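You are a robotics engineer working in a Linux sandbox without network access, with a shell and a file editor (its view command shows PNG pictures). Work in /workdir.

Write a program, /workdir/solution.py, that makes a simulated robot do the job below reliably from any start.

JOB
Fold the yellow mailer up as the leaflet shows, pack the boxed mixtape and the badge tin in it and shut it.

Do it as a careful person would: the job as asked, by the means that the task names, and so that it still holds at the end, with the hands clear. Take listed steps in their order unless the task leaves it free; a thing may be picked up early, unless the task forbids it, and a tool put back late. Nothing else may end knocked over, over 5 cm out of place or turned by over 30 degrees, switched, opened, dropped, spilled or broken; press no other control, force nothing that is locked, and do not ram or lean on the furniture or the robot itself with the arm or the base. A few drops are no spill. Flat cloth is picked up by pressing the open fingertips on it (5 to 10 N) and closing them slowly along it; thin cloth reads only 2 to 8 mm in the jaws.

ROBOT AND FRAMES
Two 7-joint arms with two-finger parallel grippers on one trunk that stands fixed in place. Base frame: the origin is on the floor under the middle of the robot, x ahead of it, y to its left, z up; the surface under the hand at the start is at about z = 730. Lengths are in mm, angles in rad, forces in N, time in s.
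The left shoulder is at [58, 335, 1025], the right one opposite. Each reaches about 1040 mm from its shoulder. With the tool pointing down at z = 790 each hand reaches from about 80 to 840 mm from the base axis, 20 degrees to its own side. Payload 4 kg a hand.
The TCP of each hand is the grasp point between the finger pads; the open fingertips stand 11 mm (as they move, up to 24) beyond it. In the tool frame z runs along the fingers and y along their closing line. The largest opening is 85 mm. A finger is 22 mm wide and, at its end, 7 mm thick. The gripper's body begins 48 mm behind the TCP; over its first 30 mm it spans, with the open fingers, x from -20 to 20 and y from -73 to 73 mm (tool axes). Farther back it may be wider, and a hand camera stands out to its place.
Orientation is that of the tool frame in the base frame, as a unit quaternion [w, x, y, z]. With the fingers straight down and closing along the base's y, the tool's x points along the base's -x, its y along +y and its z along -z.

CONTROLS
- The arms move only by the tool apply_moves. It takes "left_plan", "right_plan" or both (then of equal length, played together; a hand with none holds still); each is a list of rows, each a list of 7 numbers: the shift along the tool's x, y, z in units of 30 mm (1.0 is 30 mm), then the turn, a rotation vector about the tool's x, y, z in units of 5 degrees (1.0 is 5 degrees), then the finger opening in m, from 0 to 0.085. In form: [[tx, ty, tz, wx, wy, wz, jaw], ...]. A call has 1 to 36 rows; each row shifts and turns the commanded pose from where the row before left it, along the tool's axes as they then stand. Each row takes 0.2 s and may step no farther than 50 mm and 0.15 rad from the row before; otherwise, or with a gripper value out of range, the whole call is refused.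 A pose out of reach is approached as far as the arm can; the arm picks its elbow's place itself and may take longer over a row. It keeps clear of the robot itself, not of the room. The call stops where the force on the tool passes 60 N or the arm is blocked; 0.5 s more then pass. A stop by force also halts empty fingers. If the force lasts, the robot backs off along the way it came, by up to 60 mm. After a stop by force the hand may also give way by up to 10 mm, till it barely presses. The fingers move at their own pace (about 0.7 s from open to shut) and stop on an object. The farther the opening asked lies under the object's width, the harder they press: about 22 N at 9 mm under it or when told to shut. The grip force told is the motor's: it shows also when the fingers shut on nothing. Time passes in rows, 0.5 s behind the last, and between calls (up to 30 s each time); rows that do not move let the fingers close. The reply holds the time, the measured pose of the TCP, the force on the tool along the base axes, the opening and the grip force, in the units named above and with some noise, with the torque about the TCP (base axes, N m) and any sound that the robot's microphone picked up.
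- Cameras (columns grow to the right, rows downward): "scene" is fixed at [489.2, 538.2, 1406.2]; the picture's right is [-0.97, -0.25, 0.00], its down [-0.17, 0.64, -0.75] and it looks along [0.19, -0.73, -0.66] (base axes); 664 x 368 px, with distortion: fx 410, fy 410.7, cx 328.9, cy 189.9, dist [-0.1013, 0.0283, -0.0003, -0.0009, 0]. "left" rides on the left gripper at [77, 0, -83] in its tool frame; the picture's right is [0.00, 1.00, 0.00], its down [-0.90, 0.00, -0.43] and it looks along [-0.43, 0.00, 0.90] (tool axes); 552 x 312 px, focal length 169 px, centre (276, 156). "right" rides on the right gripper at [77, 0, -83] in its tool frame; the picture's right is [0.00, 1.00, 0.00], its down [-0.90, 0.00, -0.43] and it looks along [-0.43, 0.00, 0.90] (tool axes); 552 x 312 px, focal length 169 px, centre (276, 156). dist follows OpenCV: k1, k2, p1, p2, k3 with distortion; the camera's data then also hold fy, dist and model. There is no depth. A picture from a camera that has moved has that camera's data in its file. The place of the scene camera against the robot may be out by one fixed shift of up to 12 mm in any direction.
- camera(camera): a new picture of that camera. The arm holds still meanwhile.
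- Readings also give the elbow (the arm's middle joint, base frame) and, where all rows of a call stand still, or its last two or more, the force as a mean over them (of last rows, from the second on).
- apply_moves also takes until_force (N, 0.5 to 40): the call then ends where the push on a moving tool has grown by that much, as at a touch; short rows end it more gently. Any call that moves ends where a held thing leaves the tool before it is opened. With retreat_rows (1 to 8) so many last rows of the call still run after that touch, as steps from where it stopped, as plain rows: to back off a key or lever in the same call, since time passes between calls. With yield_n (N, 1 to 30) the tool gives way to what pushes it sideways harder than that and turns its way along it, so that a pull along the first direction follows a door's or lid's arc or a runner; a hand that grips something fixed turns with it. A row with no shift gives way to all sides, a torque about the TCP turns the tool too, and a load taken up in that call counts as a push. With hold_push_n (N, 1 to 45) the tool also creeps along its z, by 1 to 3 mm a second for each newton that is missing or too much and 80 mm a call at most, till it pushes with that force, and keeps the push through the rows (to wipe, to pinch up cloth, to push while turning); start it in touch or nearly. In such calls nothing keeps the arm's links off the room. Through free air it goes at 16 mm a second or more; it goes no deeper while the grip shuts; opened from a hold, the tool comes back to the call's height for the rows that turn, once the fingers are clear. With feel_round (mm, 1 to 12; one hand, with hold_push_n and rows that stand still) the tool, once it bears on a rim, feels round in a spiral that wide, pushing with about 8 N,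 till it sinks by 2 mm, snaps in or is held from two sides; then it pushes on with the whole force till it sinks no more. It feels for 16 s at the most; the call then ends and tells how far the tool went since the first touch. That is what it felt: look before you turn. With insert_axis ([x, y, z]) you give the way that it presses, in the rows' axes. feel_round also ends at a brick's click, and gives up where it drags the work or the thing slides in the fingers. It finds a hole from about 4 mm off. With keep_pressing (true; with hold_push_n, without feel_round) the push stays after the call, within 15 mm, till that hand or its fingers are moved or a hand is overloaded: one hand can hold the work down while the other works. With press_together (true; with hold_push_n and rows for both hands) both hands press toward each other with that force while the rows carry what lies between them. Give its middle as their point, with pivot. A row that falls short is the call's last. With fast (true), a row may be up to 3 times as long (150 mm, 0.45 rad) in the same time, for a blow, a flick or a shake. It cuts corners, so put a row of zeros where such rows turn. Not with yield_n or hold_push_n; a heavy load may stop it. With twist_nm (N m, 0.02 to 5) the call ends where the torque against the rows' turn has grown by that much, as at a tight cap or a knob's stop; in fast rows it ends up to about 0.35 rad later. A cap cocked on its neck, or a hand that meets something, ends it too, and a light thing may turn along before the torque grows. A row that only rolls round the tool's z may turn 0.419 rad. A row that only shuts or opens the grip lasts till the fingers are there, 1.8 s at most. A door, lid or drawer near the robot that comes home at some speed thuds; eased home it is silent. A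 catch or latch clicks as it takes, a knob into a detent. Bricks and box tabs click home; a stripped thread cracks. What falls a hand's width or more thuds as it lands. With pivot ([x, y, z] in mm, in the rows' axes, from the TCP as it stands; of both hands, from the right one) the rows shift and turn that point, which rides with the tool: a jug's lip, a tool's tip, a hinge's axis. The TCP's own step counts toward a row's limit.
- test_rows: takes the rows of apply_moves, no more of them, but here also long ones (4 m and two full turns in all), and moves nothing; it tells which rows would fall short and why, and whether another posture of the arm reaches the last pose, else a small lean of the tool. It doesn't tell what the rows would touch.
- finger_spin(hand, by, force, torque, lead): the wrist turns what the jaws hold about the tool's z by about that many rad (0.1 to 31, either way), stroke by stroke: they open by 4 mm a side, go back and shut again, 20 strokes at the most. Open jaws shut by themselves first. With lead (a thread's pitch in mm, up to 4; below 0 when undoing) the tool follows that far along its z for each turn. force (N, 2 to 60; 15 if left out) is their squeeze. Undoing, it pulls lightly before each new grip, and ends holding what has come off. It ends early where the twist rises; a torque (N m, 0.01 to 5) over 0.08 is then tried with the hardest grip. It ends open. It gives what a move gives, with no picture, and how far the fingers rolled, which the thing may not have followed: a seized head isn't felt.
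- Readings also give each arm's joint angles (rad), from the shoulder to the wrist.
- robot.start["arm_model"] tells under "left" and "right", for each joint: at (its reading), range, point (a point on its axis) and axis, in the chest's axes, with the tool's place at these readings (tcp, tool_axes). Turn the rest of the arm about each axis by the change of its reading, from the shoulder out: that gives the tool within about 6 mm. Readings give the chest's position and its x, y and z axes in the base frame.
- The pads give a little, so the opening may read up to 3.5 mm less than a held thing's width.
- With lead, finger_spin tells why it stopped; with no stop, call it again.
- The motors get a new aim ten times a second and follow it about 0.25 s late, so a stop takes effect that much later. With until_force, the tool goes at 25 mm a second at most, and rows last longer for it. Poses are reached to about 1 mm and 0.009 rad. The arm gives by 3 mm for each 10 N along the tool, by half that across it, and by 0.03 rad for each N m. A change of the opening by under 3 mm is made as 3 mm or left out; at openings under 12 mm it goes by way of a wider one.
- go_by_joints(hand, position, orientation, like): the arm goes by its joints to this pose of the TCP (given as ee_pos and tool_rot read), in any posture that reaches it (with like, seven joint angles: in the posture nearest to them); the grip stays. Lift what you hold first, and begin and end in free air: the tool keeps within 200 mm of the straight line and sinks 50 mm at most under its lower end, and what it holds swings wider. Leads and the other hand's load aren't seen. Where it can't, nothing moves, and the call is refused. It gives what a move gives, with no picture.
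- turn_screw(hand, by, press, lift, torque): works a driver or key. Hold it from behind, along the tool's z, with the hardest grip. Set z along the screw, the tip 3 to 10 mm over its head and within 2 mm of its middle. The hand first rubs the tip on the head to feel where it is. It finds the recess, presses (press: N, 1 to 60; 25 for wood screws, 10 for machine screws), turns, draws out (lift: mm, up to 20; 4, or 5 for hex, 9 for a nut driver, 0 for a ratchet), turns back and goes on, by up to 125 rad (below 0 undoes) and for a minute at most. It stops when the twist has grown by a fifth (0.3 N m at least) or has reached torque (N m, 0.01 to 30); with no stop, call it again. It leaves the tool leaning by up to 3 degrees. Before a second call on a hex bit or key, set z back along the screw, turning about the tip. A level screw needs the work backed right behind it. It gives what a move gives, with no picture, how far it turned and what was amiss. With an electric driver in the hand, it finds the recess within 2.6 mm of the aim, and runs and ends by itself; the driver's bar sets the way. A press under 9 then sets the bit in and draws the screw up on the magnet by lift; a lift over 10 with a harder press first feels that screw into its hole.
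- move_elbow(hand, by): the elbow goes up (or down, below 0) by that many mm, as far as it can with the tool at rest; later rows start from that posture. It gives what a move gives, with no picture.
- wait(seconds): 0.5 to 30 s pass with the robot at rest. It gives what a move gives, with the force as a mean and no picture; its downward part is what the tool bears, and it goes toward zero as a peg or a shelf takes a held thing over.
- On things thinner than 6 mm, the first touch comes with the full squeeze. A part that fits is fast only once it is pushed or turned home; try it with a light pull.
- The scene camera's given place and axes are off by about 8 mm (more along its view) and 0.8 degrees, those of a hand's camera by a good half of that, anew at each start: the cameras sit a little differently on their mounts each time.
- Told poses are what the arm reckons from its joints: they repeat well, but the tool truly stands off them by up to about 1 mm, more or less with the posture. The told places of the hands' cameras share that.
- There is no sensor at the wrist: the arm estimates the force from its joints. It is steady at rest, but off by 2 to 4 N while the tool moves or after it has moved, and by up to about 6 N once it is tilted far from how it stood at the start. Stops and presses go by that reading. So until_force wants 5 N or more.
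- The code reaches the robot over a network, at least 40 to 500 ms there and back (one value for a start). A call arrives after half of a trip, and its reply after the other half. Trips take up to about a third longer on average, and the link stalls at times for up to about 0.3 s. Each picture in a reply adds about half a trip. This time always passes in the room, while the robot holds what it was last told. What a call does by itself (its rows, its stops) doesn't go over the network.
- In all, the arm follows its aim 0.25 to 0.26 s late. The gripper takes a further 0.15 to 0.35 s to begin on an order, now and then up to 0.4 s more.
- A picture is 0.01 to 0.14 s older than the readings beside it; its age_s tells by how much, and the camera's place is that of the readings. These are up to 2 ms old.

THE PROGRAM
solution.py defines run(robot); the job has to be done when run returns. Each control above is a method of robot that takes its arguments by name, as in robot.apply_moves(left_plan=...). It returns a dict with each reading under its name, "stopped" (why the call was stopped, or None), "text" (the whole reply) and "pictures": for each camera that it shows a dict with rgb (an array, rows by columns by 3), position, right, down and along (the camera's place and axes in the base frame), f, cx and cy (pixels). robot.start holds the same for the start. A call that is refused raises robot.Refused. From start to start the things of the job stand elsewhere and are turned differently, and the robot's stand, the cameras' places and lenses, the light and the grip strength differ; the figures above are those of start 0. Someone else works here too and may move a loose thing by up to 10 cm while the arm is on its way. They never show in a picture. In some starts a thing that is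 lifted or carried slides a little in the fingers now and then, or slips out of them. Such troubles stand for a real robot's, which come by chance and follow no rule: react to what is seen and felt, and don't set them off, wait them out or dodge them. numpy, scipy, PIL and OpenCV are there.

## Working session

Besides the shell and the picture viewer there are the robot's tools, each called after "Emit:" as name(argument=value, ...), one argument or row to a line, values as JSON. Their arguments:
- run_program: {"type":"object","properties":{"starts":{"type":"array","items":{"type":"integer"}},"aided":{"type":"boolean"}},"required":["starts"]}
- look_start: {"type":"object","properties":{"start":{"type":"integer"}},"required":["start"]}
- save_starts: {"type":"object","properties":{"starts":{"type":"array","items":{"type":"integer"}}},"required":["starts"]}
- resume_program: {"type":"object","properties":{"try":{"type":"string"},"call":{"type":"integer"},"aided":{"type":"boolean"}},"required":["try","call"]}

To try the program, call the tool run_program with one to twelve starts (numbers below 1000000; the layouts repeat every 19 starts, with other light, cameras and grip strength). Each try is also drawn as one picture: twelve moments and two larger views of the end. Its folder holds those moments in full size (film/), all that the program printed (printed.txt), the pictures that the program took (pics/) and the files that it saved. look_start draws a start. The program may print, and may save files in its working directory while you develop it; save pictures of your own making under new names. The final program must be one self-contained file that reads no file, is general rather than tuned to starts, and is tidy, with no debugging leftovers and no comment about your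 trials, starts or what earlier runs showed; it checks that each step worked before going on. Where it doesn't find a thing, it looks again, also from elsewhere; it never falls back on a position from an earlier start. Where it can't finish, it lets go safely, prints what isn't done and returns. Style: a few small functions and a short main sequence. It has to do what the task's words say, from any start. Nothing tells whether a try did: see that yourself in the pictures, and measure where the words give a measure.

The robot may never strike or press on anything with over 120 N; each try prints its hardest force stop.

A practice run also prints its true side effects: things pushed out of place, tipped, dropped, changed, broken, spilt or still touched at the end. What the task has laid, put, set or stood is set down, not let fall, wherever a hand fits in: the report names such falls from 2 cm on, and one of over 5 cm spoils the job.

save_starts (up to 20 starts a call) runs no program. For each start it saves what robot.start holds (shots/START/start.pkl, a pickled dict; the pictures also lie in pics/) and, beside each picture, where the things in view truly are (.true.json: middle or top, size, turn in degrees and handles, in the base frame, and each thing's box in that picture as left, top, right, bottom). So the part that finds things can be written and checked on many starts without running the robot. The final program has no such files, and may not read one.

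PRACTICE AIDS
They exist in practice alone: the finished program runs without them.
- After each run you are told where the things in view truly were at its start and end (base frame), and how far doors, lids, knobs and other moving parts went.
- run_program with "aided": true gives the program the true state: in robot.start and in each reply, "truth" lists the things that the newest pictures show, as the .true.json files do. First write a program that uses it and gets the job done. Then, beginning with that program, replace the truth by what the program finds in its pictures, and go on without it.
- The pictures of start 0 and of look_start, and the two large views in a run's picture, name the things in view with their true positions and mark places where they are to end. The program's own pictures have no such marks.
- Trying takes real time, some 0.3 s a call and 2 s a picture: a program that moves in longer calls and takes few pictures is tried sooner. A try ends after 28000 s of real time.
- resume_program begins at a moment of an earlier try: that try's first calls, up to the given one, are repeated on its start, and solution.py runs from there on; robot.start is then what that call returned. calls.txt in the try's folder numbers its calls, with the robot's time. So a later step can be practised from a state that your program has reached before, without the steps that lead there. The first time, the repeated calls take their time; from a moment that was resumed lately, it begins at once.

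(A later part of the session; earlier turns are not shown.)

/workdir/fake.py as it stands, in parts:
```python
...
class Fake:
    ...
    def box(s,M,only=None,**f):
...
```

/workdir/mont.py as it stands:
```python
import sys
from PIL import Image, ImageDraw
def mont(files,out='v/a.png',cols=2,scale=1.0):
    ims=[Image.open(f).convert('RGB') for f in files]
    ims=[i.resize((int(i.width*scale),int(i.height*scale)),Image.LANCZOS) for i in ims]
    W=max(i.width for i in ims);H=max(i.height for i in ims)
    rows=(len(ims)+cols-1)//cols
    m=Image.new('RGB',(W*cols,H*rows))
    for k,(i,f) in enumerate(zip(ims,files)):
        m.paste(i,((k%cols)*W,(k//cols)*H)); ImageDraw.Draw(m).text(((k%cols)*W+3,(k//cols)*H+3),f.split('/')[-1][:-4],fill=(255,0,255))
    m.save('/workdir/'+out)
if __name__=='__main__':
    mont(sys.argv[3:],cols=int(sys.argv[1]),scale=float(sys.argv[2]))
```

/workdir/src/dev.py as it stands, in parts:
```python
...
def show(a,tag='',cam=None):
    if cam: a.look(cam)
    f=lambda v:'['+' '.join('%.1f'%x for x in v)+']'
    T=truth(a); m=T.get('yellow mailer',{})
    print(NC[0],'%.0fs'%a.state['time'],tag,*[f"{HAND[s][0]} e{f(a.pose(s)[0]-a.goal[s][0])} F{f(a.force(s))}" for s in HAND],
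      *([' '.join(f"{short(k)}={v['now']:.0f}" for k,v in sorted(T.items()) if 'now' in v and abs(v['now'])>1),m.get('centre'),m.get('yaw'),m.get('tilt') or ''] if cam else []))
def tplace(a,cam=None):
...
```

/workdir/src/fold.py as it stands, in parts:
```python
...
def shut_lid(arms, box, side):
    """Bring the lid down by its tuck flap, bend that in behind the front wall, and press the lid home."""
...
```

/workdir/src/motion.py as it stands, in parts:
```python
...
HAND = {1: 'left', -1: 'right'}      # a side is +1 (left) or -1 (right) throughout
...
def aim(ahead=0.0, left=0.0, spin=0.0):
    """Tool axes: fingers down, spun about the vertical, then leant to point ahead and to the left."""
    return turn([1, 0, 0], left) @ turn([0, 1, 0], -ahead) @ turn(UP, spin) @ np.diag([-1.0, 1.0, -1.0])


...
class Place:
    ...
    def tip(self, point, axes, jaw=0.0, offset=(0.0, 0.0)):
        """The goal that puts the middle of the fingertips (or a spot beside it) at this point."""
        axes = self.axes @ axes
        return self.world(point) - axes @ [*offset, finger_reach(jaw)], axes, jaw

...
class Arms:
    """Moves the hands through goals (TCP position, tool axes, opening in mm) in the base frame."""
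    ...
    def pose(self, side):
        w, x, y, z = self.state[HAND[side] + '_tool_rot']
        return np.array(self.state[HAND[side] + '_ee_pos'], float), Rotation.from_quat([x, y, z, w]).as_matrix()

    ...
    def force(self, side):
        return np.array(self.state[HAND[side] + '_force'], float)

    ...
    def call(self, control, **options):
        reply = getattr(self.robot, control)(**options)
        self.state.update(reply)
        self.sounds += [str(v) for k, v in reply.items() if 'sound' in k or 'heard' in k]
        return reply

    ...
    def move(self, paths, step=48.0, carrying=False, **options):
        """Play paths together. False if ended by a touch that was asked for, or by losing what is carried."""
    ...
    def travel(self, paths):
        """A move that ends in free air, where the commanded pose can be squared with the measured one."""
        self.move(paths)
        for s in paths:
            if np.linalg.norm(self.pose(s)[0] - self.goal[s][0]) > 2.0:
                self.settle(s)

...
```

```bash
cd /workdir; cat src/fold.py; cat t7.py; cat mk.sh; cat fake.py
```

```text
# ---------------------------------------------------------------- folding

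UPPER, LOWER = (-11, 0), (11, 0)       # the fingertips' corners away from and toward the hand's camera


def blend(value, start, end, first, last):
    """Goes from first to last as value goes from start to end."""
    return first + (last - first) * float(np.clip((value - start) / (end - start), 0, 1))


def inward(side, tilt, ahead=0.0):
    """Tool axes that point from this side toward the middle (and so many degrees ahead), the camera on top."""
    return pointing(tilt, -side * (90 - ahead), side * (90 + ahead))


def slide_blank(arms, box, goal, ends):
    """Cage the flat blank by two corners between an ear and a side flap, and slide it."""

    def corner(place, side, gap, height):
        return place.tip((ends[side] * (62 + gap), side * (154 + gap), height), aim())
    arms.travel({s: [corner(box, s, 7, 90), corner(box, s, 7, 10)] for s in HAND})
    arms.move({s: [corner(box, s, 7, -1), corner(box, s, 0, -1)] for s in HAND}, step=10)
    arms.move({s: [corner(goal, s, 0, -1.5)] for s in HAND}, step=11)
    arms.travel({s: [corner(goal, s, 5, 1), corner(goal, s, 5, 70)] for s in HAND})


def fold_back_wall(arms, box):
    """Rock the blank on the table's edge to get a finger under the lid, then sweep the lid over."""
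    rock, hold, under = aim(ahead=45), aim(ahead=70), inward(1, 62)
    arms.travel({-1: [box.tip((-90, 40, 70), rock, 0, LOWER), box.tip((-90, 40, 10), rock, 0, LOWER)],
                 1: [box.tip((155, 150, 70), under), box.tip((155, 150, 12), under)]})
    arms.move({-1: [box.tip((-88, 40, -17), rock, 0, LOWER)]}, step=10)
    arms.move({1: [box.tip((155, 102, 12), under)]})
    show(arms,'under','left')
    arms.travel({-1: [box.tip((-90, 40, 20), rock, 0, LOWER), box.tip((-10, 50, 16), hold, 0, LOWER)]})
    arms.press(-1, 24)

    def behind(angle):
        x, z = polar(blend(angle, 90, 140, 105, 75), angle) + polar(14, angle - 90)
        return box.tip((52.5 + x, blend(angle, 15, 50, 102, 75), z),
                       inward(1, blend(angle, 15, 50, 62, 80), blend(angle, 40, 90, 0, -15)))
    arms.move({1: [behind(a) for a in range(20, 161, 10)]})
    arms.call('wait', seconds=4)
    show(arms,'lid over','left')
    arms.travel({1: [behind(a) for a in range(135, 59, -15)] + [box.tip((130, 175, 100), inward(1, 70))]})


def fold_front_wall(arms, box):
    """Come under the overhanging front wall and fold it far over."""
    hold, under = aim(left=-45, ahead=5), aim(ahead=50)
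    arms.travel({1: [box.tip((10, 190, 110), hold)]})
    arms.travel({-1: [arms.shifted(-1, 25 * UP), box.tip((-110, -20, 40), under, 0, UPPER)]})
    arms.travel({1: [box.tip((16, 52, 60), hold), box.tip((16, 52, 16), hold)],
                 -1: [box.tip((-110, -20, 0), under, 0, UPPER), box.tip((-110, -20, -20), under, 0, UPPER)]})
    arms.press(1, 32)

    def outside(angle):
        x, z = polar(blend(angle, 40, 90, 36, 42), 180 - angle) + polar(1.5, 270 - angle)
        return box.tip((x - 52.5, -20, z + 1.5), aim(ahead=blend(angle, 80, 155, 50, 15)), 0, UPPER)
    arms.move({-1: [box.tip((-84, -20, -20), under, 0, UPPER)] + [outside(a) for a in range(5, 171, 15)]})
    arms.call('wait', seconds=4)
    show(arms,'front over','right')
    arms.travel({-1: [outside(a) for a in range(135, 59, -25)]})


def fold_ears(arms, box, side):
    """Sweep each ear of this side round its corner till it nearly lies on its wall."""
    for end in (-1, 1):
        axes = aim(left=-32 * side, ahead=4 + 8 * end)

        def spot(out, within, height=10):
            return box.tip((end * (54 - within), side * (100 + out), height), axes)
        sweep = [spot(41, 8), spot(28, 22), spot(8, 28), spot(-12, 32), spot(-24, 30), spot(-30, 22)]
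        arms.move({side: [spot(72, -42, 30), spot(72, -42), spot(42, -42)] + sweep + [sweep[-1]] * 5})
        arms.travel({side: [spot(-24, 30), spot(-5, 34), spot(25, 38), spot(72, 30, 20)]})
        show(arms,'ear rest',HAND[side])


def hold_floor(arms, box, side):
    axes = aim(left=-12 * side, ahead=14)
    arms.travel({side: [box.tip((0, side * 200, 85), axes), box.tip((0, side * 36, 80), axes),
                        box.tip((8, side * 36, 14), axes)]})
    arms.press(side, 30)


def leave_floor(arms, box, side):
    up = 70 * UP - 8 * box.axes[:, 0]
    arms.travel({side: [arms.shifted(side, up), arms.shifted(side, up + box.axes[:, 1] * side * 170)]})


def straighten_walls(arms, box, side):
    """Push the front wall and the lid upright again."""
    axes = aim(ahead=15)
    arms.move({side: [box.tip((-60, side * 170, 70), axes, 0, UPPER), box.tip((-80, side * 60, 70), axes, 0, UPPER),
                      box.tip((-75, side * 60, 38), axes, 0, UPPER), box.tip((-50, side * 60, 38), axes, 0, UPPER),
                      box.tip((-50, side * 60, 38), axes, 0, UPPER), box.tip((-70, side * 60, 38), axes, 0, UPPER),
                      box.tip((-70, side * 60, 70), axes, 0, UPPER), box.tip((-10, side * 200, 80), inward(side, 60))]})
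    axes = inward(side, 80, -12)
    arms.move({side: [box.tip((110, side * 170, 100), axes), box.tip((110, side * 100, 100), axes), box.tip((90, side * 80, 100), axes),
                      box.tip((54, side * 80, 100), axes), box.tip((54, side * 80, 100), axes), box.tip((85, side * 80, 100), axes),
                      box.tip((90, side * 170, 100), axes)]})
    show(arms,'straight',HAND[side])


def raise_side(arms, box, side):
    """Come under the side flap where it overhangs, and stand it up against the ears."""
    under = inward(side, 50, 28)

    def spot(x, y, z, axes=under):
        return box.tip((x, side * y, z), axes, 0, LOWER)

    def rising(angle):
        y, z = polar(88, angle) + polar(1.5, angle - 90)
        return spot(blend(angle, 18, 45, -36, -16), 103.2 + y, 1.5 + z, inward(side, 50, blend(angle, 18, 60, 28, 0)))
    arms.travel({side: [spot(-30, 226, 60), spot(-48, 222, 22), spot(-48, 220, -10)]})
    arms.move({side: [spot(-42, 190, -10), spot(-40, 189, 22)] + [rising(a) for a in range(18, 91, 12)]})


def roll_side(arms, box, side):
    """Roll the inner wall over with one finger, the other staying outside, and pinch the walls together."""
    jaw, upright = 50, aim(ahead=8)

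    def rolling(angle):
        y, z = polar(blend(angle, 180, 230, 38, 35), angle) + polar(2, angle - 90)
        return box.tip((0, side * (blend(angle, 120, 250, 103.2, 96.2) + y), 50.5 + z),
                       aim(left=-side * blend(angle, 135, 225, 42, 0), ahead=8), jaw,
                       (0, -side * (jaw / 2 + blend(angle, 120, 160, 7, 0))))
    arms.move({side: [rolling(a) for a in (85, 85, *range(105, 241, 15))] + [box.tip((0, side * 99.75, 14), upright)] * 5})
    show(arms,'pinched',HAND[side]); print(arms.width(side))
    arms.travel({side: [box.tip((0, side * 99.75, 16), upright, 24)] * 3 + [box.tip((0, side * 99.75, 64), upright, 24)]})
    arms.move({side: [box.tip((0, side * 99, 62), upright)] * 3 + [box.tip((0, side * 99, z), upright) for z in (48, 42, 36, 36)]})
    show(arms,'pressed',HAND[side]); print(box.local(arms.tips(side)), arms.sounds)
    arms.travel({side: [box.tip((0, side * 99, 80), upright)]})


def grip_lid(arms, box, side):
    axes = inward(side, 0)
    arms.travel({side: [box.tip((0, side * 140, 215), axes, 50), box.tip((54, -side * 10, 215), axes, 50)]})
    arms.move({side: [box.tip((54, -side * 10, 138), axes, 50)] + [box.tip((54, -side * 10, 136), axes)] * 5})
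    show(arms,'lid gripped',HAND[side]); print(arms.width(side))


def leave_lid(arms, box, side):
    arms.travel({side: [arms.shifted(side, 0 * UP, 40)] * 3 + [arms.shifted(side, 80 * UP, 40),
                        arms.shifted(side, 80 * UP + side * 270 * box.axes[:, 1], 0)]})


def fold_wing(arms, box, side, gap):
    """Sweep the wing over with one finger, the other staying behind the lid, and pinch it to this gap."""
    axes, jaw = inward(side, 75), 44

    def behind(angle):
        y, x = polar(24, -angle) + polar(4.5, 90 - angle)
        return box.tip((54 + x + jaw / 2 + 3.5, side * (92 + y), 112), axes, jaw)
    arms.travel({side: [box.tip((100, side * 160, 112), axes, jaw), behind(-25)]})
    arms.move({side: [behind(a) for a in range(0, 141, 20)] + [box.tip((51, side * 68, 112), axes, gap)] * 6})
    show(arms,'wing over',HAND[side]); print(arms.width(side))


def leave_wing(arms, box, side):
    axes = inward(side, 75)
    arms.travel({side: [box.tip((48, side * 70, 112), axes, 30)] * 3 + [box.tip((45, side * 160, 125), axes, 50)]})
    show(arms,'wing rest',HAND[side])


def fold_tuck(arms, box, side):
    axes = inward(side, 10)

    def behind(angle, into=0.0):
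        normal = polar(1.0, angle)
        x, z = polar(30, 90 + angle) + (1.5 - into) * normal
        return box.touch((53 + x, -side * 35, 153.5 + z), (normal[0], 0, normal[1]), axes)
    arms.travel({side: [arms.shifted(side, 0 * UP, 30)] * 3 + [arms.shifted(side, 75 * UP, 30),
                        box.tip((75, -side * 35, 208), axes), behind(0, -10)]})
    arms.move({side: [behind(a, 1 + a / 40) for a in (*range(0, 141, 20), 140, 140)]}, step=14)
    show(arms,'tuck over',HAND[side])
    arms.travel({side: [behind(a) for a in (120, 100, 80, 60)] + [box.tip((30, 0, 205), axes)]})
    show(arms,'tuck rest',HAND[side])


def hold_wall(arms, box, side):
    """Lay both fingertips on the top of a side wall, clear of the lid's way."""
    axes = inward(side, 82)
    arms.travel({side: [box.tip((0, side * 160, 85), axes, 50, UPPER), box.tip((0, side * 99.5, 62), axes, 50, UPPER)]})
    arms.press(side, 36)


def shut_lid(arms, box, side):
    """Bring the lid down by its tuck flap, bend that in behind the front wall, and press the lid home."""
    axes = aim(ahead=10)

    def on_tuck(lid, tuck, into=0.0):
        normal = polar(1.0, lid + tuck)
        x, z = polar(103, 90 + lid) + polar(29, 90 + lid + tuck) + (1.5 - into) * normal
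        return box.touch((53 + x, -side * 25, 50.5 + z), (normal[0], 0, normal[1]), axes)
    arms.travel({side: [on_tuck(0, 78, -30)]})
    for path in ([(0, 78), (12, 80), (25, 85, 1)], [(38, 92, 2), (48, 99, 3)], [(55, 106, 4), (59, 111, 5)], [(66, 110, 5), (72, 107, 5)]):
        arms.move({side: [on_tuck(*p) for p in path]}, step=14)
        show(arms,str(path[-1]),HAND[side])
        if np.linalg.norm(arms.force(side))>15: return
    arms.travel({side: [on_tuck(72, 107, -12), box.tip((-70, 0, 105), axes), box.tip((-35, 0, 100), axes)]})
    show(arms,'in',HAND[side])
    arms.move({side: [box.tip((-35, 0, z), axes) for z in (70, 52, 47, 47)]}, step=12)
    show(arms,'down',HAND[side])
    arms.travel({side: [box.tip((-35, 0, 110), axes)]})
    show(arms,'free',HAND[side])
def run(robot):
    a=Arms(robot); M=tplace(a); a.goal[-1]=(*a.pose(-1),0.0); a.goal[1]=(*a.pose(1),0.0)
    steps(a,M)
def steps(a,M):
    fold_wing(a,M,-1,0); fold_tuck(a,M,1); leave_wing(a,M,-1)
    if 'truth' in a.state: M=tplace(a)
    hold_wall(a,M,-1); shut_lid(a,M,1)
#!/bin/bash
cd /workdir; cat src/motion.py src/model.py src/dev.py src/fold.py "$@" > solution.py
"""kinematic dry run: reach, joint limits, hand-hand and hand-table clearance"""
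import sys,pickle,numpy as np,importlib
from scipy.spatial import cKDTree
from scipy.spatial.transform import Rotation as Rot
import kin
def reach(j): return np.sqrt(57.5**2-(j/2-5.5)**2)-33
def cloud(j):
    P=[]; r=reach(j)
    for s in np.r_[np.arange(0,190,4.)]:
        y=np.interp(s,[0,8,48,85,100,125,190],[7,11,31.5,61,55,37.5,42])+j/2*np.interp(s,[0,48,85,100],[1,1,0.3,0])
        x=11 if s<37 else 19.5 if s<100 else 37.5
        ys=np.linspace(-y,y,int(y/2.5)+2); xs=np.linspace(-x,x,int(x/2.5)+2)
        if s>=115: pts=[(y*np.cos(t),y*np.sin(t)) for t in np.linspace(0,6.28,40)]
        else: pts=[(a,b) for a in(-x,x) for b in ys]+[(a,b) for a in xs for b in(-y,y)]
        P+=[(a,b,r-s) for a,b in pts if s>55 or abs(b)>=j/2-0.1]
    box=lambda xs,ys,zs:[(a,b,c) for a in np.linspace(*xs,8) for b in np.linspace(*ys,8) for c in np.linspace(*zs,5)]
    P+=box((64,90),(-13,13),(-108,-83))+box((-60,-35),(-20,20),(-142,-108))+box((35,80),(-47,47),(-165,-140))
    P+=[(45*np.cos(t),45*np.sin(t),z) for t in np.linspace(0,6.28,24) for z in np.arange(-340,-170,12)]
    return np.array(P)
class Fake:
    class Refused(Exception): pass
    def __init__(s,start=4,edge=484):
        s.start=pickle.load(open(f'shots/{start}/start.pkl','rb')); s.st=dict(s.start); s.n=0; s.edge=edge; s.P={}; s.q={}; s.j={}
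        for h in('left','right'):
            w,x,y,z=s.st[h+'_tool_rot']; s.P[h]=(np.array(s.st[h+'_ee_pos']),Rot.from_quat([x,y,z,w]).as_matrix()); s.q[h]=np.array(s.st[h+'_joint angles']); s.j[h]=85.
    obst={}
    def box(s,M,only=None,**f):
        import cv2; S=sys.modules['solution']; folds={}
        for k,v in f.items():
            if k[0] in 'LR': folds[k[1:].replace('_',' '),1 if k[0]=='L' else -1]=v
            elif k in S.PANELS: folds[k]=v
            else:
                for sd in(1,-1): folds[k.replace('_',' '),sd]=v
        fr=S.panel_frames(folds); s.obst={}
        for n,(par,_,_,o) in S.PANELS.items():
            nm=n if isinstance(n,str) else 'LR'[n[1]<0]+n[0]
            if n=='floor' or (only and not any(w in nm for w in only)): continue
            o=np.array(o,np.float32); lo,hi=o.min(0),o.max(0)
            G=[(x,y,1.5) for x in np.linspace(lo[0],hi[0],int((hi-lo)[0]/3)+2) for y in np.linspace(lo[1],hi[1],int((hi-lo)[1]/3)+2) if cv2.pointPolygonTest(o,(float(x),float(y)),True)>-0.01]
            s.obst[nm]=cKDTree(M.world(np.array(G)@fr[n][0].T+fr[n][1]))
    def pts(s,h): return cloud(s.j[h])@s.P[h][1].T+s.P[h][0]
    def reply(s,stopped=None):
        for h in s.P:
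            x,y,z,w=Rot.from_matrix(s.P[h][1]).as_quat(); s.st.update({h+'_ee_pos':list(s.P[h][0]),h+'_tool_rot':[w,x,y,z],h+'_grip_width':s.j[h]})
        s.st['stopped']=stopped; return dict(s.st)
    def apply_moves(s,left_plan=None,right_plan=None,**o):
        s.n+=1; plans={h:p for h,p in(('left',left_plan),('right',right_plan)) if p}; W={}; stop=None
        def warn(k,v,f=min): W[k]=f(W.get(k,v),v)
        N=len(next(iter(plans.values()))); s.st['time']+=0.2*N+0.7
        for i in range(N):
            for h,pl in plans.items():
                r=np.array(pl[i]); p,R=s.P[h]; s.P[h]=(p+R@r[:3]*30,R@Rot.from_rotvec(np.radians(r[3:6]*5)).as_matrix()); s.j[h]=r[6]*1000
                p,R=s.P[h]; d=np.linalg.norm(p-309*R[:,2]-[58,335 if h=='left' else -335,1025])
                if d<258: warn(h+' near',d)
                if d>722: warn(h+' far',d,max)
                s.q[h],e=kin.ik(h,p,R,s.q[h],25)
                if e>5e-3: warn(h+' ik',e*1000,max)
                c=s.pts(h); z=c[c[:,0]>s.edge][:,2]
                if len(z) and z.min()<732 and 'until_force' not in o and 'hold_push_n' not in o: warn(h+' table',z.min()-730)
                for nm,t in s.obst.items():
                    d=t.query(c,distance_upper_bound=9)[0].min()
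                    if d<9: warn(h[0]+':'+nm,d-1.5)
                if 'until_force' in o and (c[:,2].min()<733 or i==N-2): stop='as much as was asked'
            if np.linalg.norm(s.P['left'][0]-s.P['right'][0])<450:
                d=cKDTree(s.pts('left')).query(s.pts('right'),distance_upper_bound=25)[0].min()
                if d<25: warn('hands',d)
            if stop: break
        if W:
            import traceback; f=[x for x in traceback.extract_stack() if x.name not in('move','travel','call','_dcall','apply_moves','press')][-1]
            print(s.n,f.name,f.lineno,{k:round(float(v),1) for k,v in W.items()})
        return s.reply(stop)
    def wait(s,seconds): s.st['time']+=seconds; return s.reply()
    def camera(s,camera): return s.reply()
if __name__=='__main__':
    sys.path.insert(0,'.'); S=importlib.import_module('solution'); S.show=lambda *a,**k:None; S.Arms.call=S._call
    F=Fake(); a=S.Arms(F); M=S.Place(509,0,730,0); g=dict(vars(S),a=a,M=M,F=F); exec(sys.argv[1],g); print('time',F.st['time'],'calls',F.n)
```

```bash
cd /workdir; cat runs/037_start4/printed.txt; tail -25 runs/037_start4/calls.txt | cut -c1-220; ls runs/037_start4/pics | tail -12; ls runs/037_start4/film
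```

```text
3 191s wing over l e[0.5 1.7 0.2] F[-0.7 1.9 1.1] r e[0.9 -2.3 -0.5] F[2.2 -1.7 -0.1] back=90 front=89 Linner=87 Lwing=91 Louter=89 Lwall top=92 Rinner=86 Rwing=172 Router=89 Rwall top=93 [554.0, 2.0, 732.0] -91.0 
5.6
6 197s tuck over l e[-0.4 -1.1 4.7] F[-3.7 -1.1 7.1] r e[0.5 0.2 -0.7] F[2.5 4.1 0.5] back=90 front=89 Linner=87 Lwing=91 Louter=89 Lwall top=92 lid=1 Rinner=86 Rwing=172 Router=89 Rwall top=93 tuck flap=136 [553.0, 5.0, 733.0] -91.0 1
8 199s tuck rest l e[0.2 -0.2 0.5] F[1.7 -0.2 -1.2] r e[0.1 -0.2 -0.6] F[0.8 0.4 -0.1] back=90 front=89 Linner=87 Lwing=91 Louter=89 Lwall top=92 Rinner=86 Rwing=172 Router=89 Rwall top=93 tuck flap=70 [553.0, 5.0, 732.0] -91.0 1
10 201s wing rest l e[0.5 -0.5 0.4] F[1.6 0.0 -1.2] r e[0.2 0.5 -0.2] F[1.6 2.5 -0.6] back=90 front=89 Linner=87 Lwing=91 Louter=89 Lwall top=92 Rinner=86 Rwing=103 Router=89 Rwall top=93 tuck flap=70 [555.0, 11.0, 731.0] -89.0 
16 212s (25, 85, 1) l e[-0.4 0.5 -0.2] F[0.5 -0.7 -1.2] r e[0.9 0.9 -0.3] F[0.6 0.3 35.3] back=91 front=90 Linner=87 Lwing=91 Louter=89 Lwall top=92 Rinner=86 Rwing=102 Router=90 Rwall top=94 tuck flap=71 [556.0, 11.0, 731.0] -89.0 
18 214s (48, 99, 3) l e[-0.3 -0.3 0.1] F[-0.8 0.5 0.4] r e[0.9 0.9 -0.3] F[0.6 0.4 35.0] back=91 front=90 Linner=87 Lwing=91 Louter=89 Lwall top=92 Rinner=86 Rwing=102 Router=90 Rwall top=94 tuck flap=70 [556.0, 11.0, 731.0] -89.0 
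20 215s (59, 111, 5) l e[-0.5 0.4 0.3] F[-1.0 0.0 1.9] r e[0.9 0.9 -0.3] F[0.5 0.5 34.9] back=91 front=90 Linner=87 Lwing=91 Louter=89 Lwall top=92 Rinner=86 Rwing=102 Router=90 Rwall top=94 tuck flap=70 [556.0, 11.0, 731.0] -89.0 
22 216s (72, 107, 5) l e[-0.4 -0.0 -0.2] F[-0.6 -0.6 1.1] r e[0.9 0.9 -0.3] F[0.8 0.1 35.3] back=91 front=90 Linner=87 Lwing=91 Louter=89 Lwall top=92 Rinner=86 Rwing=102 Router=90 Rwall top=94 tuck flap=70 [556.0, 11.0, 731.0] -89.0 
24 218s in l e[-0.3 0.8 0.1] F[-2.4 0.8 -1.1] r e[0.8 0.9 -0.3] F[0.8 -0.1 34.8] back=91 front=90 Linner=87 Lwing=91 Louter=89 Lwall top=92 Rinner=86 Rwing=102 Router=90 Rwall top=94 tuck flap=70 [556.0, 11.0, 731.0] -89.0 
26 220s down l e[-0.4 0.3 -0.1] F[-0.2 -0.3 1.1] r e[0.8 0.9 -0.3] F[1.0 0.0 34.6] back=91 front=90 Linner=87 Lwing=91 Louter=89 Lwall top=92 Rinner=86 Rwing=102 Router=90 Rwall top=94 tuck flap=70 [556.0, 11.0, 731.0] -89.0 
28 222s free l e[-0.2 -0.5 -1.4] F[-0.7 0.7 0.9] r e[0.8 0.9 -0.3] F[0.8 0.1 34.8] back=91 front=90 Linner=87 Lwing=91 Louter=89 Lwall top=92 Rinner=86 Rwing=102 Router=90 Rwall top=94 tuck flap=70 [556.0, 11.0, 731.0] -89.0 
123 194.4 s apply_moves
124 197.2 s apply_moves
125 197.3 s camera
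126 199.1 s apply_moves
127 199.1 s camera
128 200.7 s apply_moves
129 200.8 s camera
130 202.9 s apply_moves
131 204.4 s apply_moves
132 207.1 s apply_moves
133 209.8 s apply_moves
134 212.2 s apply_moves
135 212.2 s camera
136 213.8 s apply_moves
137 213.9 s camera
138 214.9 s apply_moves
139 215.0 s camera
140 216.1 s apply_moves
141 216.2 s camera
142 217.7 s apply_moves
143 217.8 s camera
144 219.8 s apply_moves
145 219.9 s camera
146 221.6 s apply_moves
147 221.7 s camera
178_left.json
178_left.png
180_left.json
180_left.png
182_left.json
182_left.png
184_left.json
184_left.png
186_left.json
186_left.png
189_left.json
189_left.png
00_185s.png
01_185s.png
02_197s.png
03_197s.png
04_197s.png
05_210s.png
06_210s.png
07_222s.png
08_222s.png
09_222s.png
10_222s.png
11_222s.png
```

```bash
cd /workdir; ls runs/037_start4/pics | tail -24 | tr '\n' ' '; python3 mont.py 3 1.0 runs/037_start4/film/05_210s.png runs/037_start4/film/07_222s.png runs/037_start4/pics/178_left.png runs/037_start4/pics/180_left.png runs/037_start4/pics/182_left.png runs/037_start4/pics/184_left.png; cat runs/037_start4/pics/178_left.json
```

```text
158_left.json 158_left.png 161_right.json 161_right.png 165_left.json 165_left.png 167_left.json 167_left.png 169_right.json 169_right.png 176_left.json 176_left.png 178_left.json 178_left.png 180_left.json 180_left.png 182_left.json 182_left.png 184_left.json 184_left.png 186_left.json 186_left.png 189_left.json 189_left.png {"position": [412.8, -16.2, 913.4], "right": [-0.0118, 0.9999, -0.0001], "down": [0.8134, 0.0096, 0.5817], "along": [0.5817, 0.0068, -0.8134], "f": 168.8, "cx": 276.0, "cy": 156.0, "age_s": 0.027}
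```

View /workdir/v/a.png

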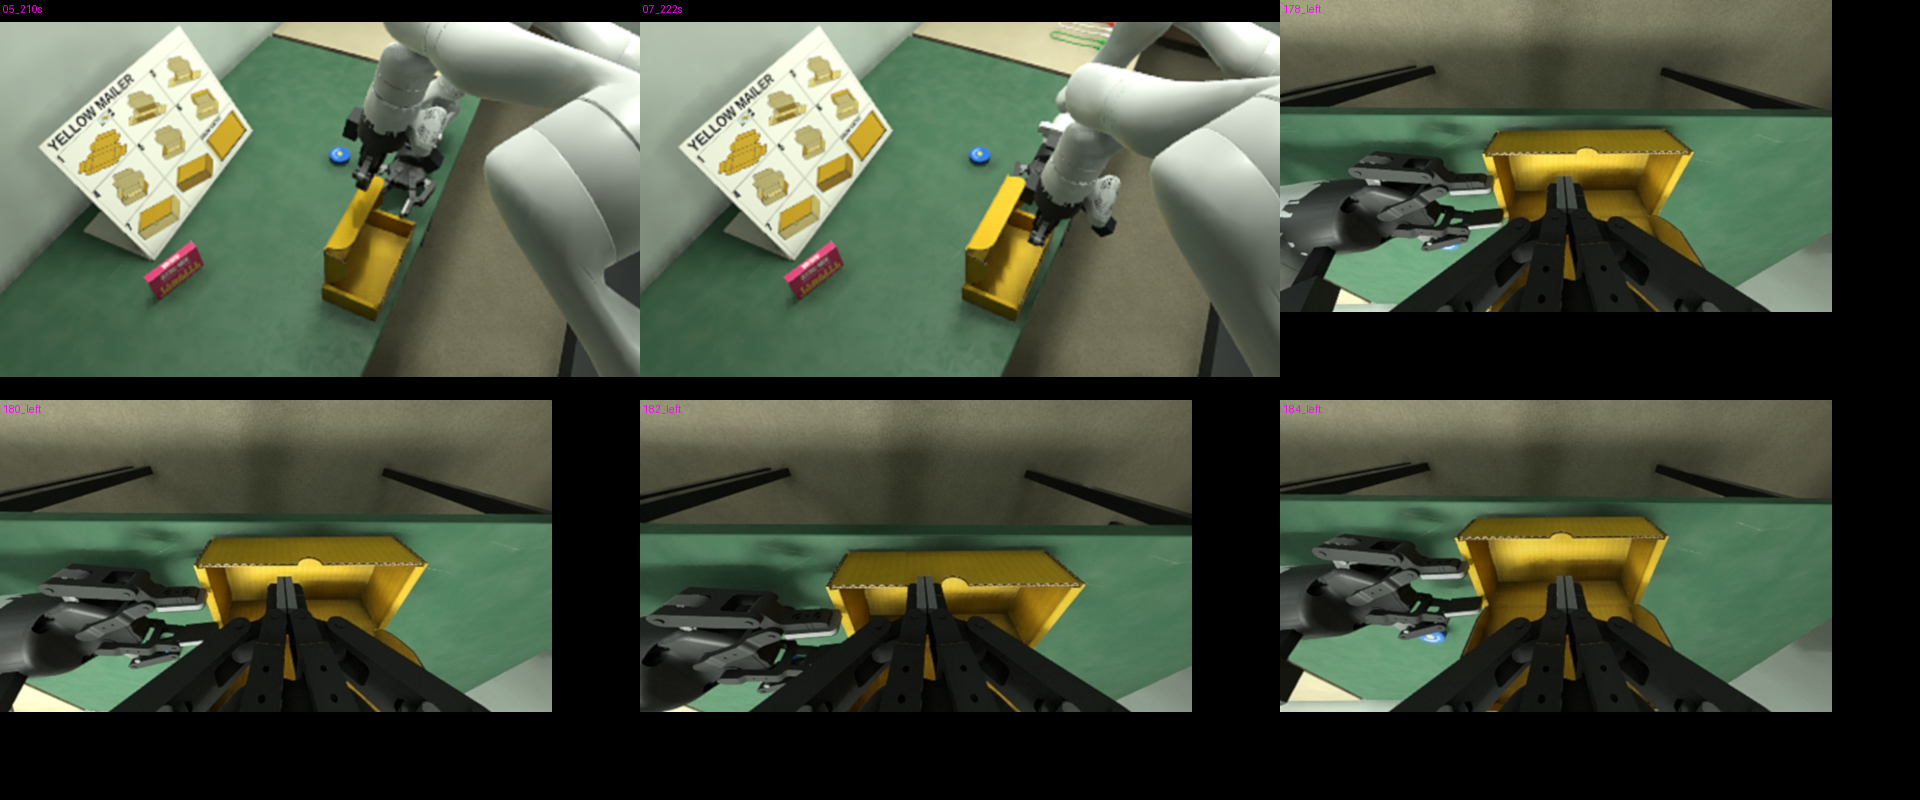

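```bash
cd /workdir; python3 - <<'E'
s=open('src/fold.py').read()
i=s.index('def shut_lid')
s=s[:i]+'''def shut_lid(arms, box, side):
    """Bring the lid down, one finger on it and one bending the tuck flap in behind the front wall."""
    axes, jaw = aim(ahead=15, spin=90 * side), 36

    def front_finger(x, z):
        return box.tip((x, 0, z), axes, jaw, (0, side * jaw / 2))
    arms.travel({side: [front_finger(40, 205), front_finger(76, 190), front_finger(76, 142)]})
    for path in ([(31, 136), (3, 120), (-13, 104)], [(-41, 103)], [(-40, 82)], [(-42, 68), (-43, 60)], [(-62, 58)], [(-64, 41), (-64, 39)]):
        arms.move({side: [front_finger(*p) for p in path]}, step=12)
        show(arms,str(path[-1]),HAND[side])
        if np.linalg.norm(arms.force(side))>20: return
    print(arms.sounds)
    arms.travel({side: [front_finger(-66, 110)]})
    show(arms,'free',HAND[side])
    arms.call('wait', seconds=3)
    show(arms,'free',HAND[side])
'''
open('src/fold.py','w').write(s)
E
cat > t8.py <<'E'
def run(robot):
    a=Arms(robot); M=tplace(a,'left'); a.goal[1]=(*a.pose(1),0.0)
    shut_lid(a,M,1)
E
./mk.sh t8.py; python3 fake.py "M=Place(555,11,730,1); a.travel({1:[M.tip((30,0,205),inward(1,10))]}); hold_wall(a,M,-1); shut_lid(a,M,1)"
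```

```text
[]
time 24.800000000000004 calls 12
```

Emit:
resume_program(
  try="runs/037_start4",
  call=132,
  aided=true,
)

```text
start 4: the program ran to its end; ended at 218 s after 14 calls; force stops 0; side effects: tape mailer lid is still touched; tape mailer flap is still touched; tape mailer right roll is still touched; picture: runs/038_start4/film.png
truly, at the start (base frame, mm): yellow mailer middle [619.0, -1.0, 731.0], turned -93.0 degrees; boxed mixtape middle [876.0, 204.0, 764.0], turned -106.0 degrees; yellow mailer inside top [623.0, -2.0, 733.0], turned -93.0 degrees; badge tin middle [735.0, -231.0, 740.0], turned -75.0 degrees; yellow mailer left front ear middle [549.0, 125.0, 731.0], turned to -0.0 degrees (shut 90.0, open 0.0); yellow mailer right front ear middle [538.0, -120.0, 731.0], turned to -0.0 degrees (shut 90.0, open 0.0); yellow mailer left inner wall middle [627.0, 182.0, 731.0], turned to 0.0 degrees (shut 90.0, open 0.0); yellow mailer left wall top middle [626.0, 154.0, 731.0], turned to 0.0 degrees (shut 90.0, open 0.0); yellow mailer right inner wall middle [610.0, -184.0, 731.0], turned to 0.0 degrees (shut 90.0, open 0.0); yellow mailer left outer wall middle [624.0, 127.0, 731.0], turned to 0.0 degrees (shut 90.0, open 0.0); yellow mailer right wall top middle [612.0, -157.0, 731.0], turned to 0.0 degrees (shut 90.0, open 0.0); yellow mailer right outer wall middle [613.0, -129.0, 731.0], turned to 0.0 degrees (shut 90.0, open 0.0); yellow mailer front wall middle [542.0, 2.0, 731.0], turned to 0.0 degrees (shut 90.0, open 0.0); yellow mailer left back ear middle [700.0, 118.0, 731.0], turned to 0.0 degrees (shut 90.0, open 0.0); yellow mailer right back ear middle [689.0, -127.0, 731.0], turned to 0.0 degrees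 (shut 90.0, open 0.0); yellow mailer back wall middle [696.0, -5.0, 731.0], turned to -0.0 degrees (shut 90.0, open 0.0)
truly, at the end (base frame, mm): yellow mailer middle [552.0, 12.0, 731.0], turned -87.0 degrees; boxed mixtape middle [876.0, 204.0, 764.0], turned -106.0 degrees; badge tin middle [735.0, -231.0, 740.0], turned -75.0 degrees; yellow mailer right wall top middle [557.0, -87.0, 780.0], turned to 93.9 degrees (shut 90.0, open 0.0); yellow mailer tuck flap middle [504.0, 10.0, 801.0], turned to 93.8 degrees (shut 90.0, open 0.0); yellow mailer right lid wing middle [554.0, -76.0, 786.0], turned to 102.5 degrees (shut 90.0, open 0.0); yellow mailer right outer wall middle [557.0, -91.0, 756.0], turned to 90.4 degrees (shut 90.0, open 0.0); yellow mailer right inner wall middle [557.0, -84.0, 756.0], turned to 86.2 degrees (shut 90.0, open 0.0); yellow mailer lid middle [558.0, 12.0, 801.0], turned to 66.5 degrees (shut 90.0, open 0.0); yellow mailer right front ear middle [525.0, -89.0, 756.0], turned to 89.8 degrees (shut 90.0, open 0.0); yellow mailer front wall middle [498.0, 10.0, 756.0], turned to 85.9 degrees (shut 90.0, open 0.0); yellow mailer left lid wing middle [546.0, 104.0, 785.0], turned to 90.7 degrees (shut 90.0, open 0.0); yellow mailer back wall middle [605.0, 15.0, 756.0], turned to 90.1 degrees (shut 90.0, open 0.0); yellow mailer left wall top middle [548.0, 112.0, 780.0], turned to 91.8 degrees (shut 90.0, open 0.0); yellow mailer left outer wall middle [548.0, 116.0, 756.0], turned to 89.4 degrees (shut 90.0, open 0.0)
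truly, parts that move: yellow mailer left front ear turns from 90 (shut) to 0 (open) degrees: -0 at the start, -0 to -0 on the way, -0 at the end; yellow mailer right front ear turns from 90 (shut) to 0 (open) degrees: -0 at the start, -0 to 90 on the way, 89.8 at the end; yellow mailer left inner wall turns from 90 (shut) to 0 (open) degrees: 0 at the start, 0 to 86.9 on the way, 86.9 at the end; yellow mailer left wall top turns from 90 (shut) to 0 (open) degrees: 0 at the start, 0 to 92.3 on the way, 91.8 at the end; yellow mailer right inner wall turns from 90 (shut) to 0 (open) degrees: 0 at the start, 0 to 86.4 on the way, 86.2 at the end; yellow mailer left outer wall turns from 90 (shut) to 0 (open) degrees: 0 at the start, 0 to 89.4 on the way, 89.4 at the end; yellow mailer right wall top turns from 90 (shut) to 0 (open) degrees: 0 at the start, 0 to 93.9 on the way, 93.9 at the end; yellow mailer right outer wall turns from 90 (shut) to 0 (open) degrees: 0 at the start, 0 to 90.5 on the way, 90.4 at the end
4 211s (-13, 104) l e[0.1 0.3 0.5] F[3.7 1.8 1.8] r e[0.8 0.2 -0.2] F[0.8 0.4 35.0] back=92 front=89 Lwing=91 Louter=89 Lwall top=92 lid=51 Rinner=86 Rwing=102 Router=90 Rwall top=94 tuck flap=70 [556.0, 11.0, 731.0] -89.0 
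6 212s (-41, 103) l e[-0.5 -0.4 0.9] F[1.2 0.1 0.8] r e[0.7 0.2 -0.2] F[1.1 0.3 35.2] back=92 front=90 Lwing=91 Louter=89 Lwall top=92 lid=53 Rinner=86 Rwing=102 Router=90 Rwall top=94 tuck flap=70 [556.0, 11.0, 731.0] -89.0 
8 214s (-40, 82) l e[-4.1 0.1 1.1] F[-3.5 1.2 3.9] r e[0.7 0.2 -0.2] F[0.5 0.3 35.0] back=91 front=90 Lwing=91 Louter=89 Lwall top=92 lid=63 RFe=90 Rinner=86 Rwing=102 Router=90 Rwall top=94 tuck flap=95 [556.0, 11.0, 731.0] -89.0 
10 215s (-43, 60) l e[-2.1 -0.6 8.7] F[-6.6 3.8 15.9] r e[0.7 0.3 -0.2] F[1.3 0.5 34.5] back=89 front=90 Lwing=91 Louter=89 Lwall top=92 lid=67 Rinner=86 Rwing=102 Router=90 Rwall top=94 tuck flap=100 [556.0, 11.0, 731.0] -89.0 
12 216s (-62, 58) l e[0.0 0.0 0.0] F[1.0 -2.1 0.1] r e[0.0 0.0 0.0] F[-1.7 -0.6 34.6] back=92 front=89 Lwing=91 Louter=89 Lwall top=92 lid=64 RFe=90 Rinner=86 Rwing=102 Router=90 Rwall top=94 tuck flap=99 [552.0, 12.0, 731.0] -87.0 
14 218s (-64, 39) l e[10.6 0.0 27.5] F[0.3 9.1 40.8] r e[0.0 -0.1 0.0] F[-0.4 -0.5 33.6] back=90 front=86 Lwing=91 Louter=89 Lwall top=92 lid=66 RFe=90 Rinner=86 Rwing=102 Router=90 Rwall top=94 tuck flap=94 [552.0, 12.0, 731.0] -87.0
```

```bash
cd /workdir; python3 - <<'E'
s=open('src/fold.py').read()
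s=s.replace("([(31, 136), (3, 120), (-13, 104)], [(-41, 103)], [(-40, 82)], [(-42, 68), (-43, 60)], [(-62, 58)], [(-64, 41), (-64, 39)])","([(31, 136), (3, 120), (-13, 106), (-54, 104)], [(-50, 92), (-35, 84)], [(-36, 68)], [(-38, 60)], [(-62, 58)], [(-64, 41), (-64, 39)])")
s=s.replace("if np.linalg.norm(arms.force(side))>20: return","if np.linalg.norm(arms.force(side))>14 and path[-1][1]>50: return")
open('src/fold.py','w').write(s)
E
./mk.sh t8.py
```

```text
(no output)
```

Emit:
resume_program(
  try="runs/037_start4",
  call=132,
  aided=true,
)

```text
start 4: the program ran to its end; ended at 224 s after 18 calls; force stops 0; side effects: tape mailer right roll is still touched; picture: runs/039_start4/film.png
truly, at the start (base frame, mm): yellow mailer middle [619.0, -1.0, 731.0], turned -93.0 degrees; boxed mixtape middle [876.0, 204.0, 764.0], turned -106.0 degrees; yellow mailer inside top [623.0, -2.0, 733.0], turned -93.0 degrees; badge tin middle [735.0, -231.0, 740.0], turned -75.0 degrees; yellow mailer left front ear middle [549.0, 125.0, 731.0], turned to -0.0 degrees (shut 90.0, open 0.0); yellow mailer right front ear middle [538.0, -120.0, 731.0], turned to -0.0 degrees (shut 90.0, open 0.0); yellow mailer left inner wall middle [627.0, 182.0, 731.0], turned to 0.0 degrees (shut 90.0, open 0.0); yellow mailer left wall top middle [626.0, 154.0, 731.0], turned to 0.0 degrees (shut 90.0, open 0.0); yellow mailer right inner wall middle [610.0, -184.0, 731.0], turned to 0.0 degrees (shut 90.0, open 0.0); yellow mailer left outer wall middle [624.0, 127.0, 731.0], turned to 0.0 degrees (shut 90.0, open 0.0); yellow mailer right wall top middle [612.0, -157.0, 731.0], turned to 0.0 degrees (shut 90.0, open 0.0); yellow mailer right outer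 wall middle [613.0, -129.0, 731.0], turned to 0.0 degrees (shut 90.0, open 0.0); yellow mailer front wall middle [542.0, 2.0, 731.0], turned to 0.0 degrees (shut 90.0, open 0.0); yellow mailer left back ear middle [700.0, 118.0, 731.0], turned to 0.0 degrees (shut 90.0, open 0.0); yellow mailer right back ear middle [689.0, -127.0, 731.0], turned to 0.0 degrees (shut 90.0, open 0.0); yellow mailer back wall middle [696.0, -5.0, 731.0], turned to -0.0 degrees (shut 90.0, open 0.0)
truly, at the end (base frame, mm): boxed mixtape middle [876.0, 204.0, 764.0], turned -106.0 degrees; badge tin middle [735.0, -231.0, 740.0], turned -75.0 degrees; yellow mailer right wall top middle [558.0, -88.0, 780.0], turned to 93.9 degrees (shut 90.0, open 0.0); yellow mailer right outer wall middle [558.0, -92.0, 756.0], turned to 90.5 degrees (shut 90.0, open 0.0); yellow mailer right lid wing middle [557.0, -77.0, 763.0], turned to 102.4 degrees (shut 90.0, open 0.0); yellow mailer right inner wall middle [557.0, -85.0, 756.0], turned to 86.3 degrees (shut 90.0, open 0.0); yellow mailer lid middle [556.0, 11.0, 780.0], turned to 89.3 degrees (shut 90.0, open 0.0); yellow mailer tuck flap middle [506.0, 10.0, 758.0], turned to 90.2 degrees (shut 90.0, open 0.0); yellow mailer front wall middle [503.0, 10.0, 756.0], turned to 89.1 degrees (shut 90.0, open 0.0); yellow mailer back wall middle [608.0, 12.0, 756.0], turned to 91.3 degrees (shut 90.0, open 0.0); yellow mailer left wall top middle [554.0, 112.0, 781.0], turned to 91.8 degrees (shut 90.0, open 0.0); yellow mailer left lid wing middle [554.0, 103.0, 762.0], turned to 90.7 degrees (shut 90.0, open 0.0); yellow mailer left inner wall middle [554.0, 108.0, 756.0], turned to 87.3 degrees (shut 90.0, open 0.0); yellow mailer left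 outer wall middle [554.0, 115.0, 756.0], turned to 89.4 degrees (shut 90.0, open 0.0)
truly, parts that move: yellow mailer left front ear turns from 90 (shut) to 0 (open) degrees: -0 at the start, -0 to 89.4 on the way, 89.4 at the end; yellow mailer right front ear turns from 90 (shut) to 0 (open) degrees: -0 at the start, -0 to 90 on the way, 90 at the end; yellow mailer left inner wall turns from 90 (shut) to 0 (open) degrees: 0 at the start, 0 to 87.3 on the way, 87.3 at the end; yellow mailer left wall top turns from 90 (shut) to 0 (open) degrees: 0 at the start, 0 to 92.3 on the way, 91.8 at the end; yellow mailer right inner wall turns from 90 (shut) to 0 (open) degrees: 0 at the start, 0 to 86.3 on the way, 86.3 at the end; yellow mailer left outer wall turns from 90 (shut) to 0 (open) degrees: 0 at the start, 0 to 89.4 on the way, 89.4 at the end; yellow mailer right wall top turns from 90 (shut) to 0 (open) degrees: 0 at the start, 0 to 93.9 on the way, 93.9 at the end; yellow mailer right outer wall turns from 90 (shut) to 0 (open) degrees: 0 at the start, 0 to 90.5 on the way, 90.5 at the end
4 212s (-54, 104) l e[0.5 0.5 0.5] F[3.4 0.0 0.2] r e[0.8 0.3 -0.4] F[0.7 0.1 35.2] back=92 front=90 Linner=87 Lwing=91 Louter=89 Lwall top=92 lid=47 Rinner=86 Rwing=102 Router=90 Rwall top=94 tuck flap=70 [556.0, 11.0, 731.0] -89.0 
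6 214s (-35, 84) l e[-2.2 -1.3 0.8] F[-4.1 -0.5 2.3] r e[0.8 0.4 -0.4] F[0.4 0.2 34.9] back=91 front=90 Linner=87 Lwing=91 Louter=89 Lwall top=92 lid=51 Rinner=86 Rwing=102 Router=90 Rwall top=94 tuck flap=111 [556.0, 11.0, 731.0] -89.0 
8 215s (-36, 68) l e[-2.0 -1.4 3.5] F[-4.3 0.1 8.4] r e[0.8 0.4 -0.4] F[0.7 0.6 34.8] back=91 front=90 LFe=89 Linner=87 Lwing=91 Lwall top=92 lid=60 Rinner=86 Rwing=102 Router=90 Rwall top=94 tuck flap=118 [556.0, 11.0, 731.0] -89.0 
10 215s (-38, 60) l e[-2.7 -1.3 3.3] F[-5.2 0.1 8.1] r e[0.8 0.4 -0.4] F[0.6 0.5 34.6] back=90 front=90 Linner=87 Lwing=91 Lwall top=92 lid=68 RFe=90 Rinner=86 Rwing=102 Router=90 Rwall top=94 tuck flap=117 [556.0, 11.0, 731.0] -89.0 
12 217s (-62, 58) l e[0.0 0.0 0.0] F[3.1 0.1 1.2] r e[0.0 0.0 0.0] F[0.6 0.4 36.0] back=92 front=89 Linner=87 Lwing=91 Lwall top=92 lid=76 RFe=90 Rinner=86 Rwing=102 Router=90 Rwall top=94 tuck flap=100 [556.0, 11.0, 731.0] -89.0 
14 218s (-64, 39) l e[-0.3 0.1 1.7] F[0.0 0.8 4.1] r e[0.0 0.0 0.0] F[1.1 0.4 35.9] back=91 front=89 Linner=87 Lwing=91 Lwall top=92 lid=89 RFe=90 Rinner=86 Rwing=102 Router=90 Rwall top=94 tuck flap=90 [556.0, 11.0, 731.0] -89.0 
[]
16 220s free l e[0.5 -0.3 -0.7] F[-0.5 0.6 0.3] r e[0.0 0.0 0.0] F[0.6 0.2 36.0] back=91 front=89 Linner=87 Lwing=91 Louter=89 Lwall top=92 lid=89 Rinner=86 Rwing=102 Router=90 Rwall top=94 tuck flap=90 [556.0, 11.0, 732.0] -89.0 
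18 223s free l e[0.5 -0.1 -0.7] F[-0.4 0.5 0.1] r e[0.0 0.0 0.0] F[0.6 0.3 35.9] back=91 front=89 Linner=87 Lwing=91 Louter=89 Lwall top=92 lid=89 Rinner=86 Rwing=102 Router=90 Rwall top=94 tuck flap=90 [556.0, 11.0, 732.0] -89.0
```

```bash
cd /workdir; cat rect.py edge.py mont.py; ls shots/0 shots/0/pics; python3 mont.py 5 0.7 $(for i in $(seq 0 18); do ls shots/$i/pics/*left.png; done)
```

```text
import json,numpy as np,cv2,sys
def load(f):
    c=json.load(open(f+'.json')); c['rgb']=cv2.imread(f+'.png')[:,:,::-1].copy(); return c
def project(c,P):
    d=np.asarray(P,float)-c['position']; z=d@np.array(c['along'])
    x=d@np.array(c['right'])/z; y=d@np.array(c['down'])/z
    if 'dist' in c:
        k1,k2,p1,p2,k3=c['dist']; r=x*x+y*y; s=1+k1*r+k2*r*r+k3*r**3
        x,y=x*s+2*p1*x*y+p2*(r+2*x*x),y*s+p1*(r+2*y*y)+2*p2*x*y
    return np.stack([c['cx']+c['f']*x,c['cy']+c.get('fy',c['f'])*y],-1)
def top(c,ctr,yaw,xr,yr,s=3,z=733):
    X,Y=np.meshgrid(np.arange(xr[1],xr[0],-1/s),np.arange(yr[1],yr[0],-1/s),indexing='ij')
    a=np.radians(yaw); P=np.stack([ctr[0]+X*np.cos(a)-Y*np.sin(a),ctr[1]+X*np.sin(a)+Y*np.cos(a),0*X+z],-1)
    uv=project(c,P).astype(np.float32)-0.5
    im=cv2.remap(c['rgb'],uv[...,0],uv[...,1],cv2.INTER_CUBIC)
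    for x in range(int(np.ceil(xr[0]/20))*20,xr[1],20):
        r=int((xr[1]-x)*s); im[r,::4]=(0,0,255); cv2.putText(im,str(x),(0,r),0,0.4,(255,255,255))
    for y in range(int(np.ceil(yr[0]/20))*20,yr[1],20):
        r=int((yr[1]-y)*s); im[::4,r]=(0,0,255); cv2.putText(im,str(y),(r,10),0,0.35,(255,255,255))
    return im
if __name__=='__main__':
    c=load('runs/002_start4/pics/006_right')
    cv2.imwrite('v/a.png',top(c,(619,-1),-2.7,(-150,270),(-230,230))[:,:,::-1])
from rect import *
import sys
tiles=[]
for s in range(19):
    ims=[]
    best=None
    for cam in ('left','right'):
        c=load(f'shots/{s}/pics/000_{cam}')
        X,Y=np.meshgrid(np.arange(1150,380,-4.),np.arange(560,-560,-4.),indexing='ij')
        uv=project(c,np.stack([X,Y,0*X+730],-1)).astype(np.float32)
        ims.append(cv2.remap(c['rgb'],uv[...,0],uv[...,1],cv2.INTER_LINEAR))
    c=load(f'shots/{s}/pics/000_scene'); uv=project(c,np.stack([X,Y,0*X+730],-1)).astype(np.float32)
    im=np.maximum(ims[0],ims[1]) if 0 else cv2.remap(c['rgb'],uv[...,0],uv[...,1],cv2.INTER_LINEAR)
    out=[]
    for I in ims:
        f=I.astype(float); g=(f[...,1]-f[...,0])/(f.sum(-1)+30)>0.06
        e=[]
        for y in (450,300,-300,-450):
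            col=g[:,int((560-y)/4)]; idx=np.nonzero(col)[0]; e.append(int(X[idx[-1],0]) if len(idx) else None)
        out.append(e)
    print(s,out)
    cv2.line(im,(0,int((1150-500)/4)),(300,int((1150-500)/4)),(255,0,0)); cv2.line(im,(140,0),(140,200),(255,0,0)); cv2.putText(im,str(s),(2,12),0,.5,(255,0,255))
    tiles.append(im)
tiles.append(0*tiles[0])
cv2.imwrite('v/a.png',np.vstack([np.hstack(tiles[i*5:i*5+5]) for i in range(4)])[:,:,::-1])
import sys
from PIL import Image, ImageDraw
def mont(files,out='v/a.png',cols=2,scale=1.0):
    ims=[Image.open(f).convert('RGB') for f in files]
    ims=[i.resize((int(i.width*scale),int(i.height*scale)),Image.LANCZOS) for i in ims]
    W=max(i.width for i in ims);H=max(i.height for i in ims)
    rows=(len(ims)+cols-1)//cols
    m=Image.new('RGB',(W*cols,H*rows))
    for k,(i,f) in enumerate(zip(ims,files)):
        m.paste(i,((k%cols)*W,(k//cols)*H)); ImageDraw.Draw(m).text(((k%cols)*W+3,(k//cols)*H+3),f.split('/')[-1][:-4],fill=(255,0,255))
    m.save('/workdir/'+out)
if __name__=='__main__':
    mont(sys.argv[3:],cols=int(sys.argv[1]),scale=float(sys.argv[2]))
shots/0:
pics
start.pkl

shots/0/pics:
000_left.json
000_left.png
000_left.true.json
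000_right.json
000_right.png
000_right.true.json
000_scene.json
000_scene.png
000_scene.true.json
```

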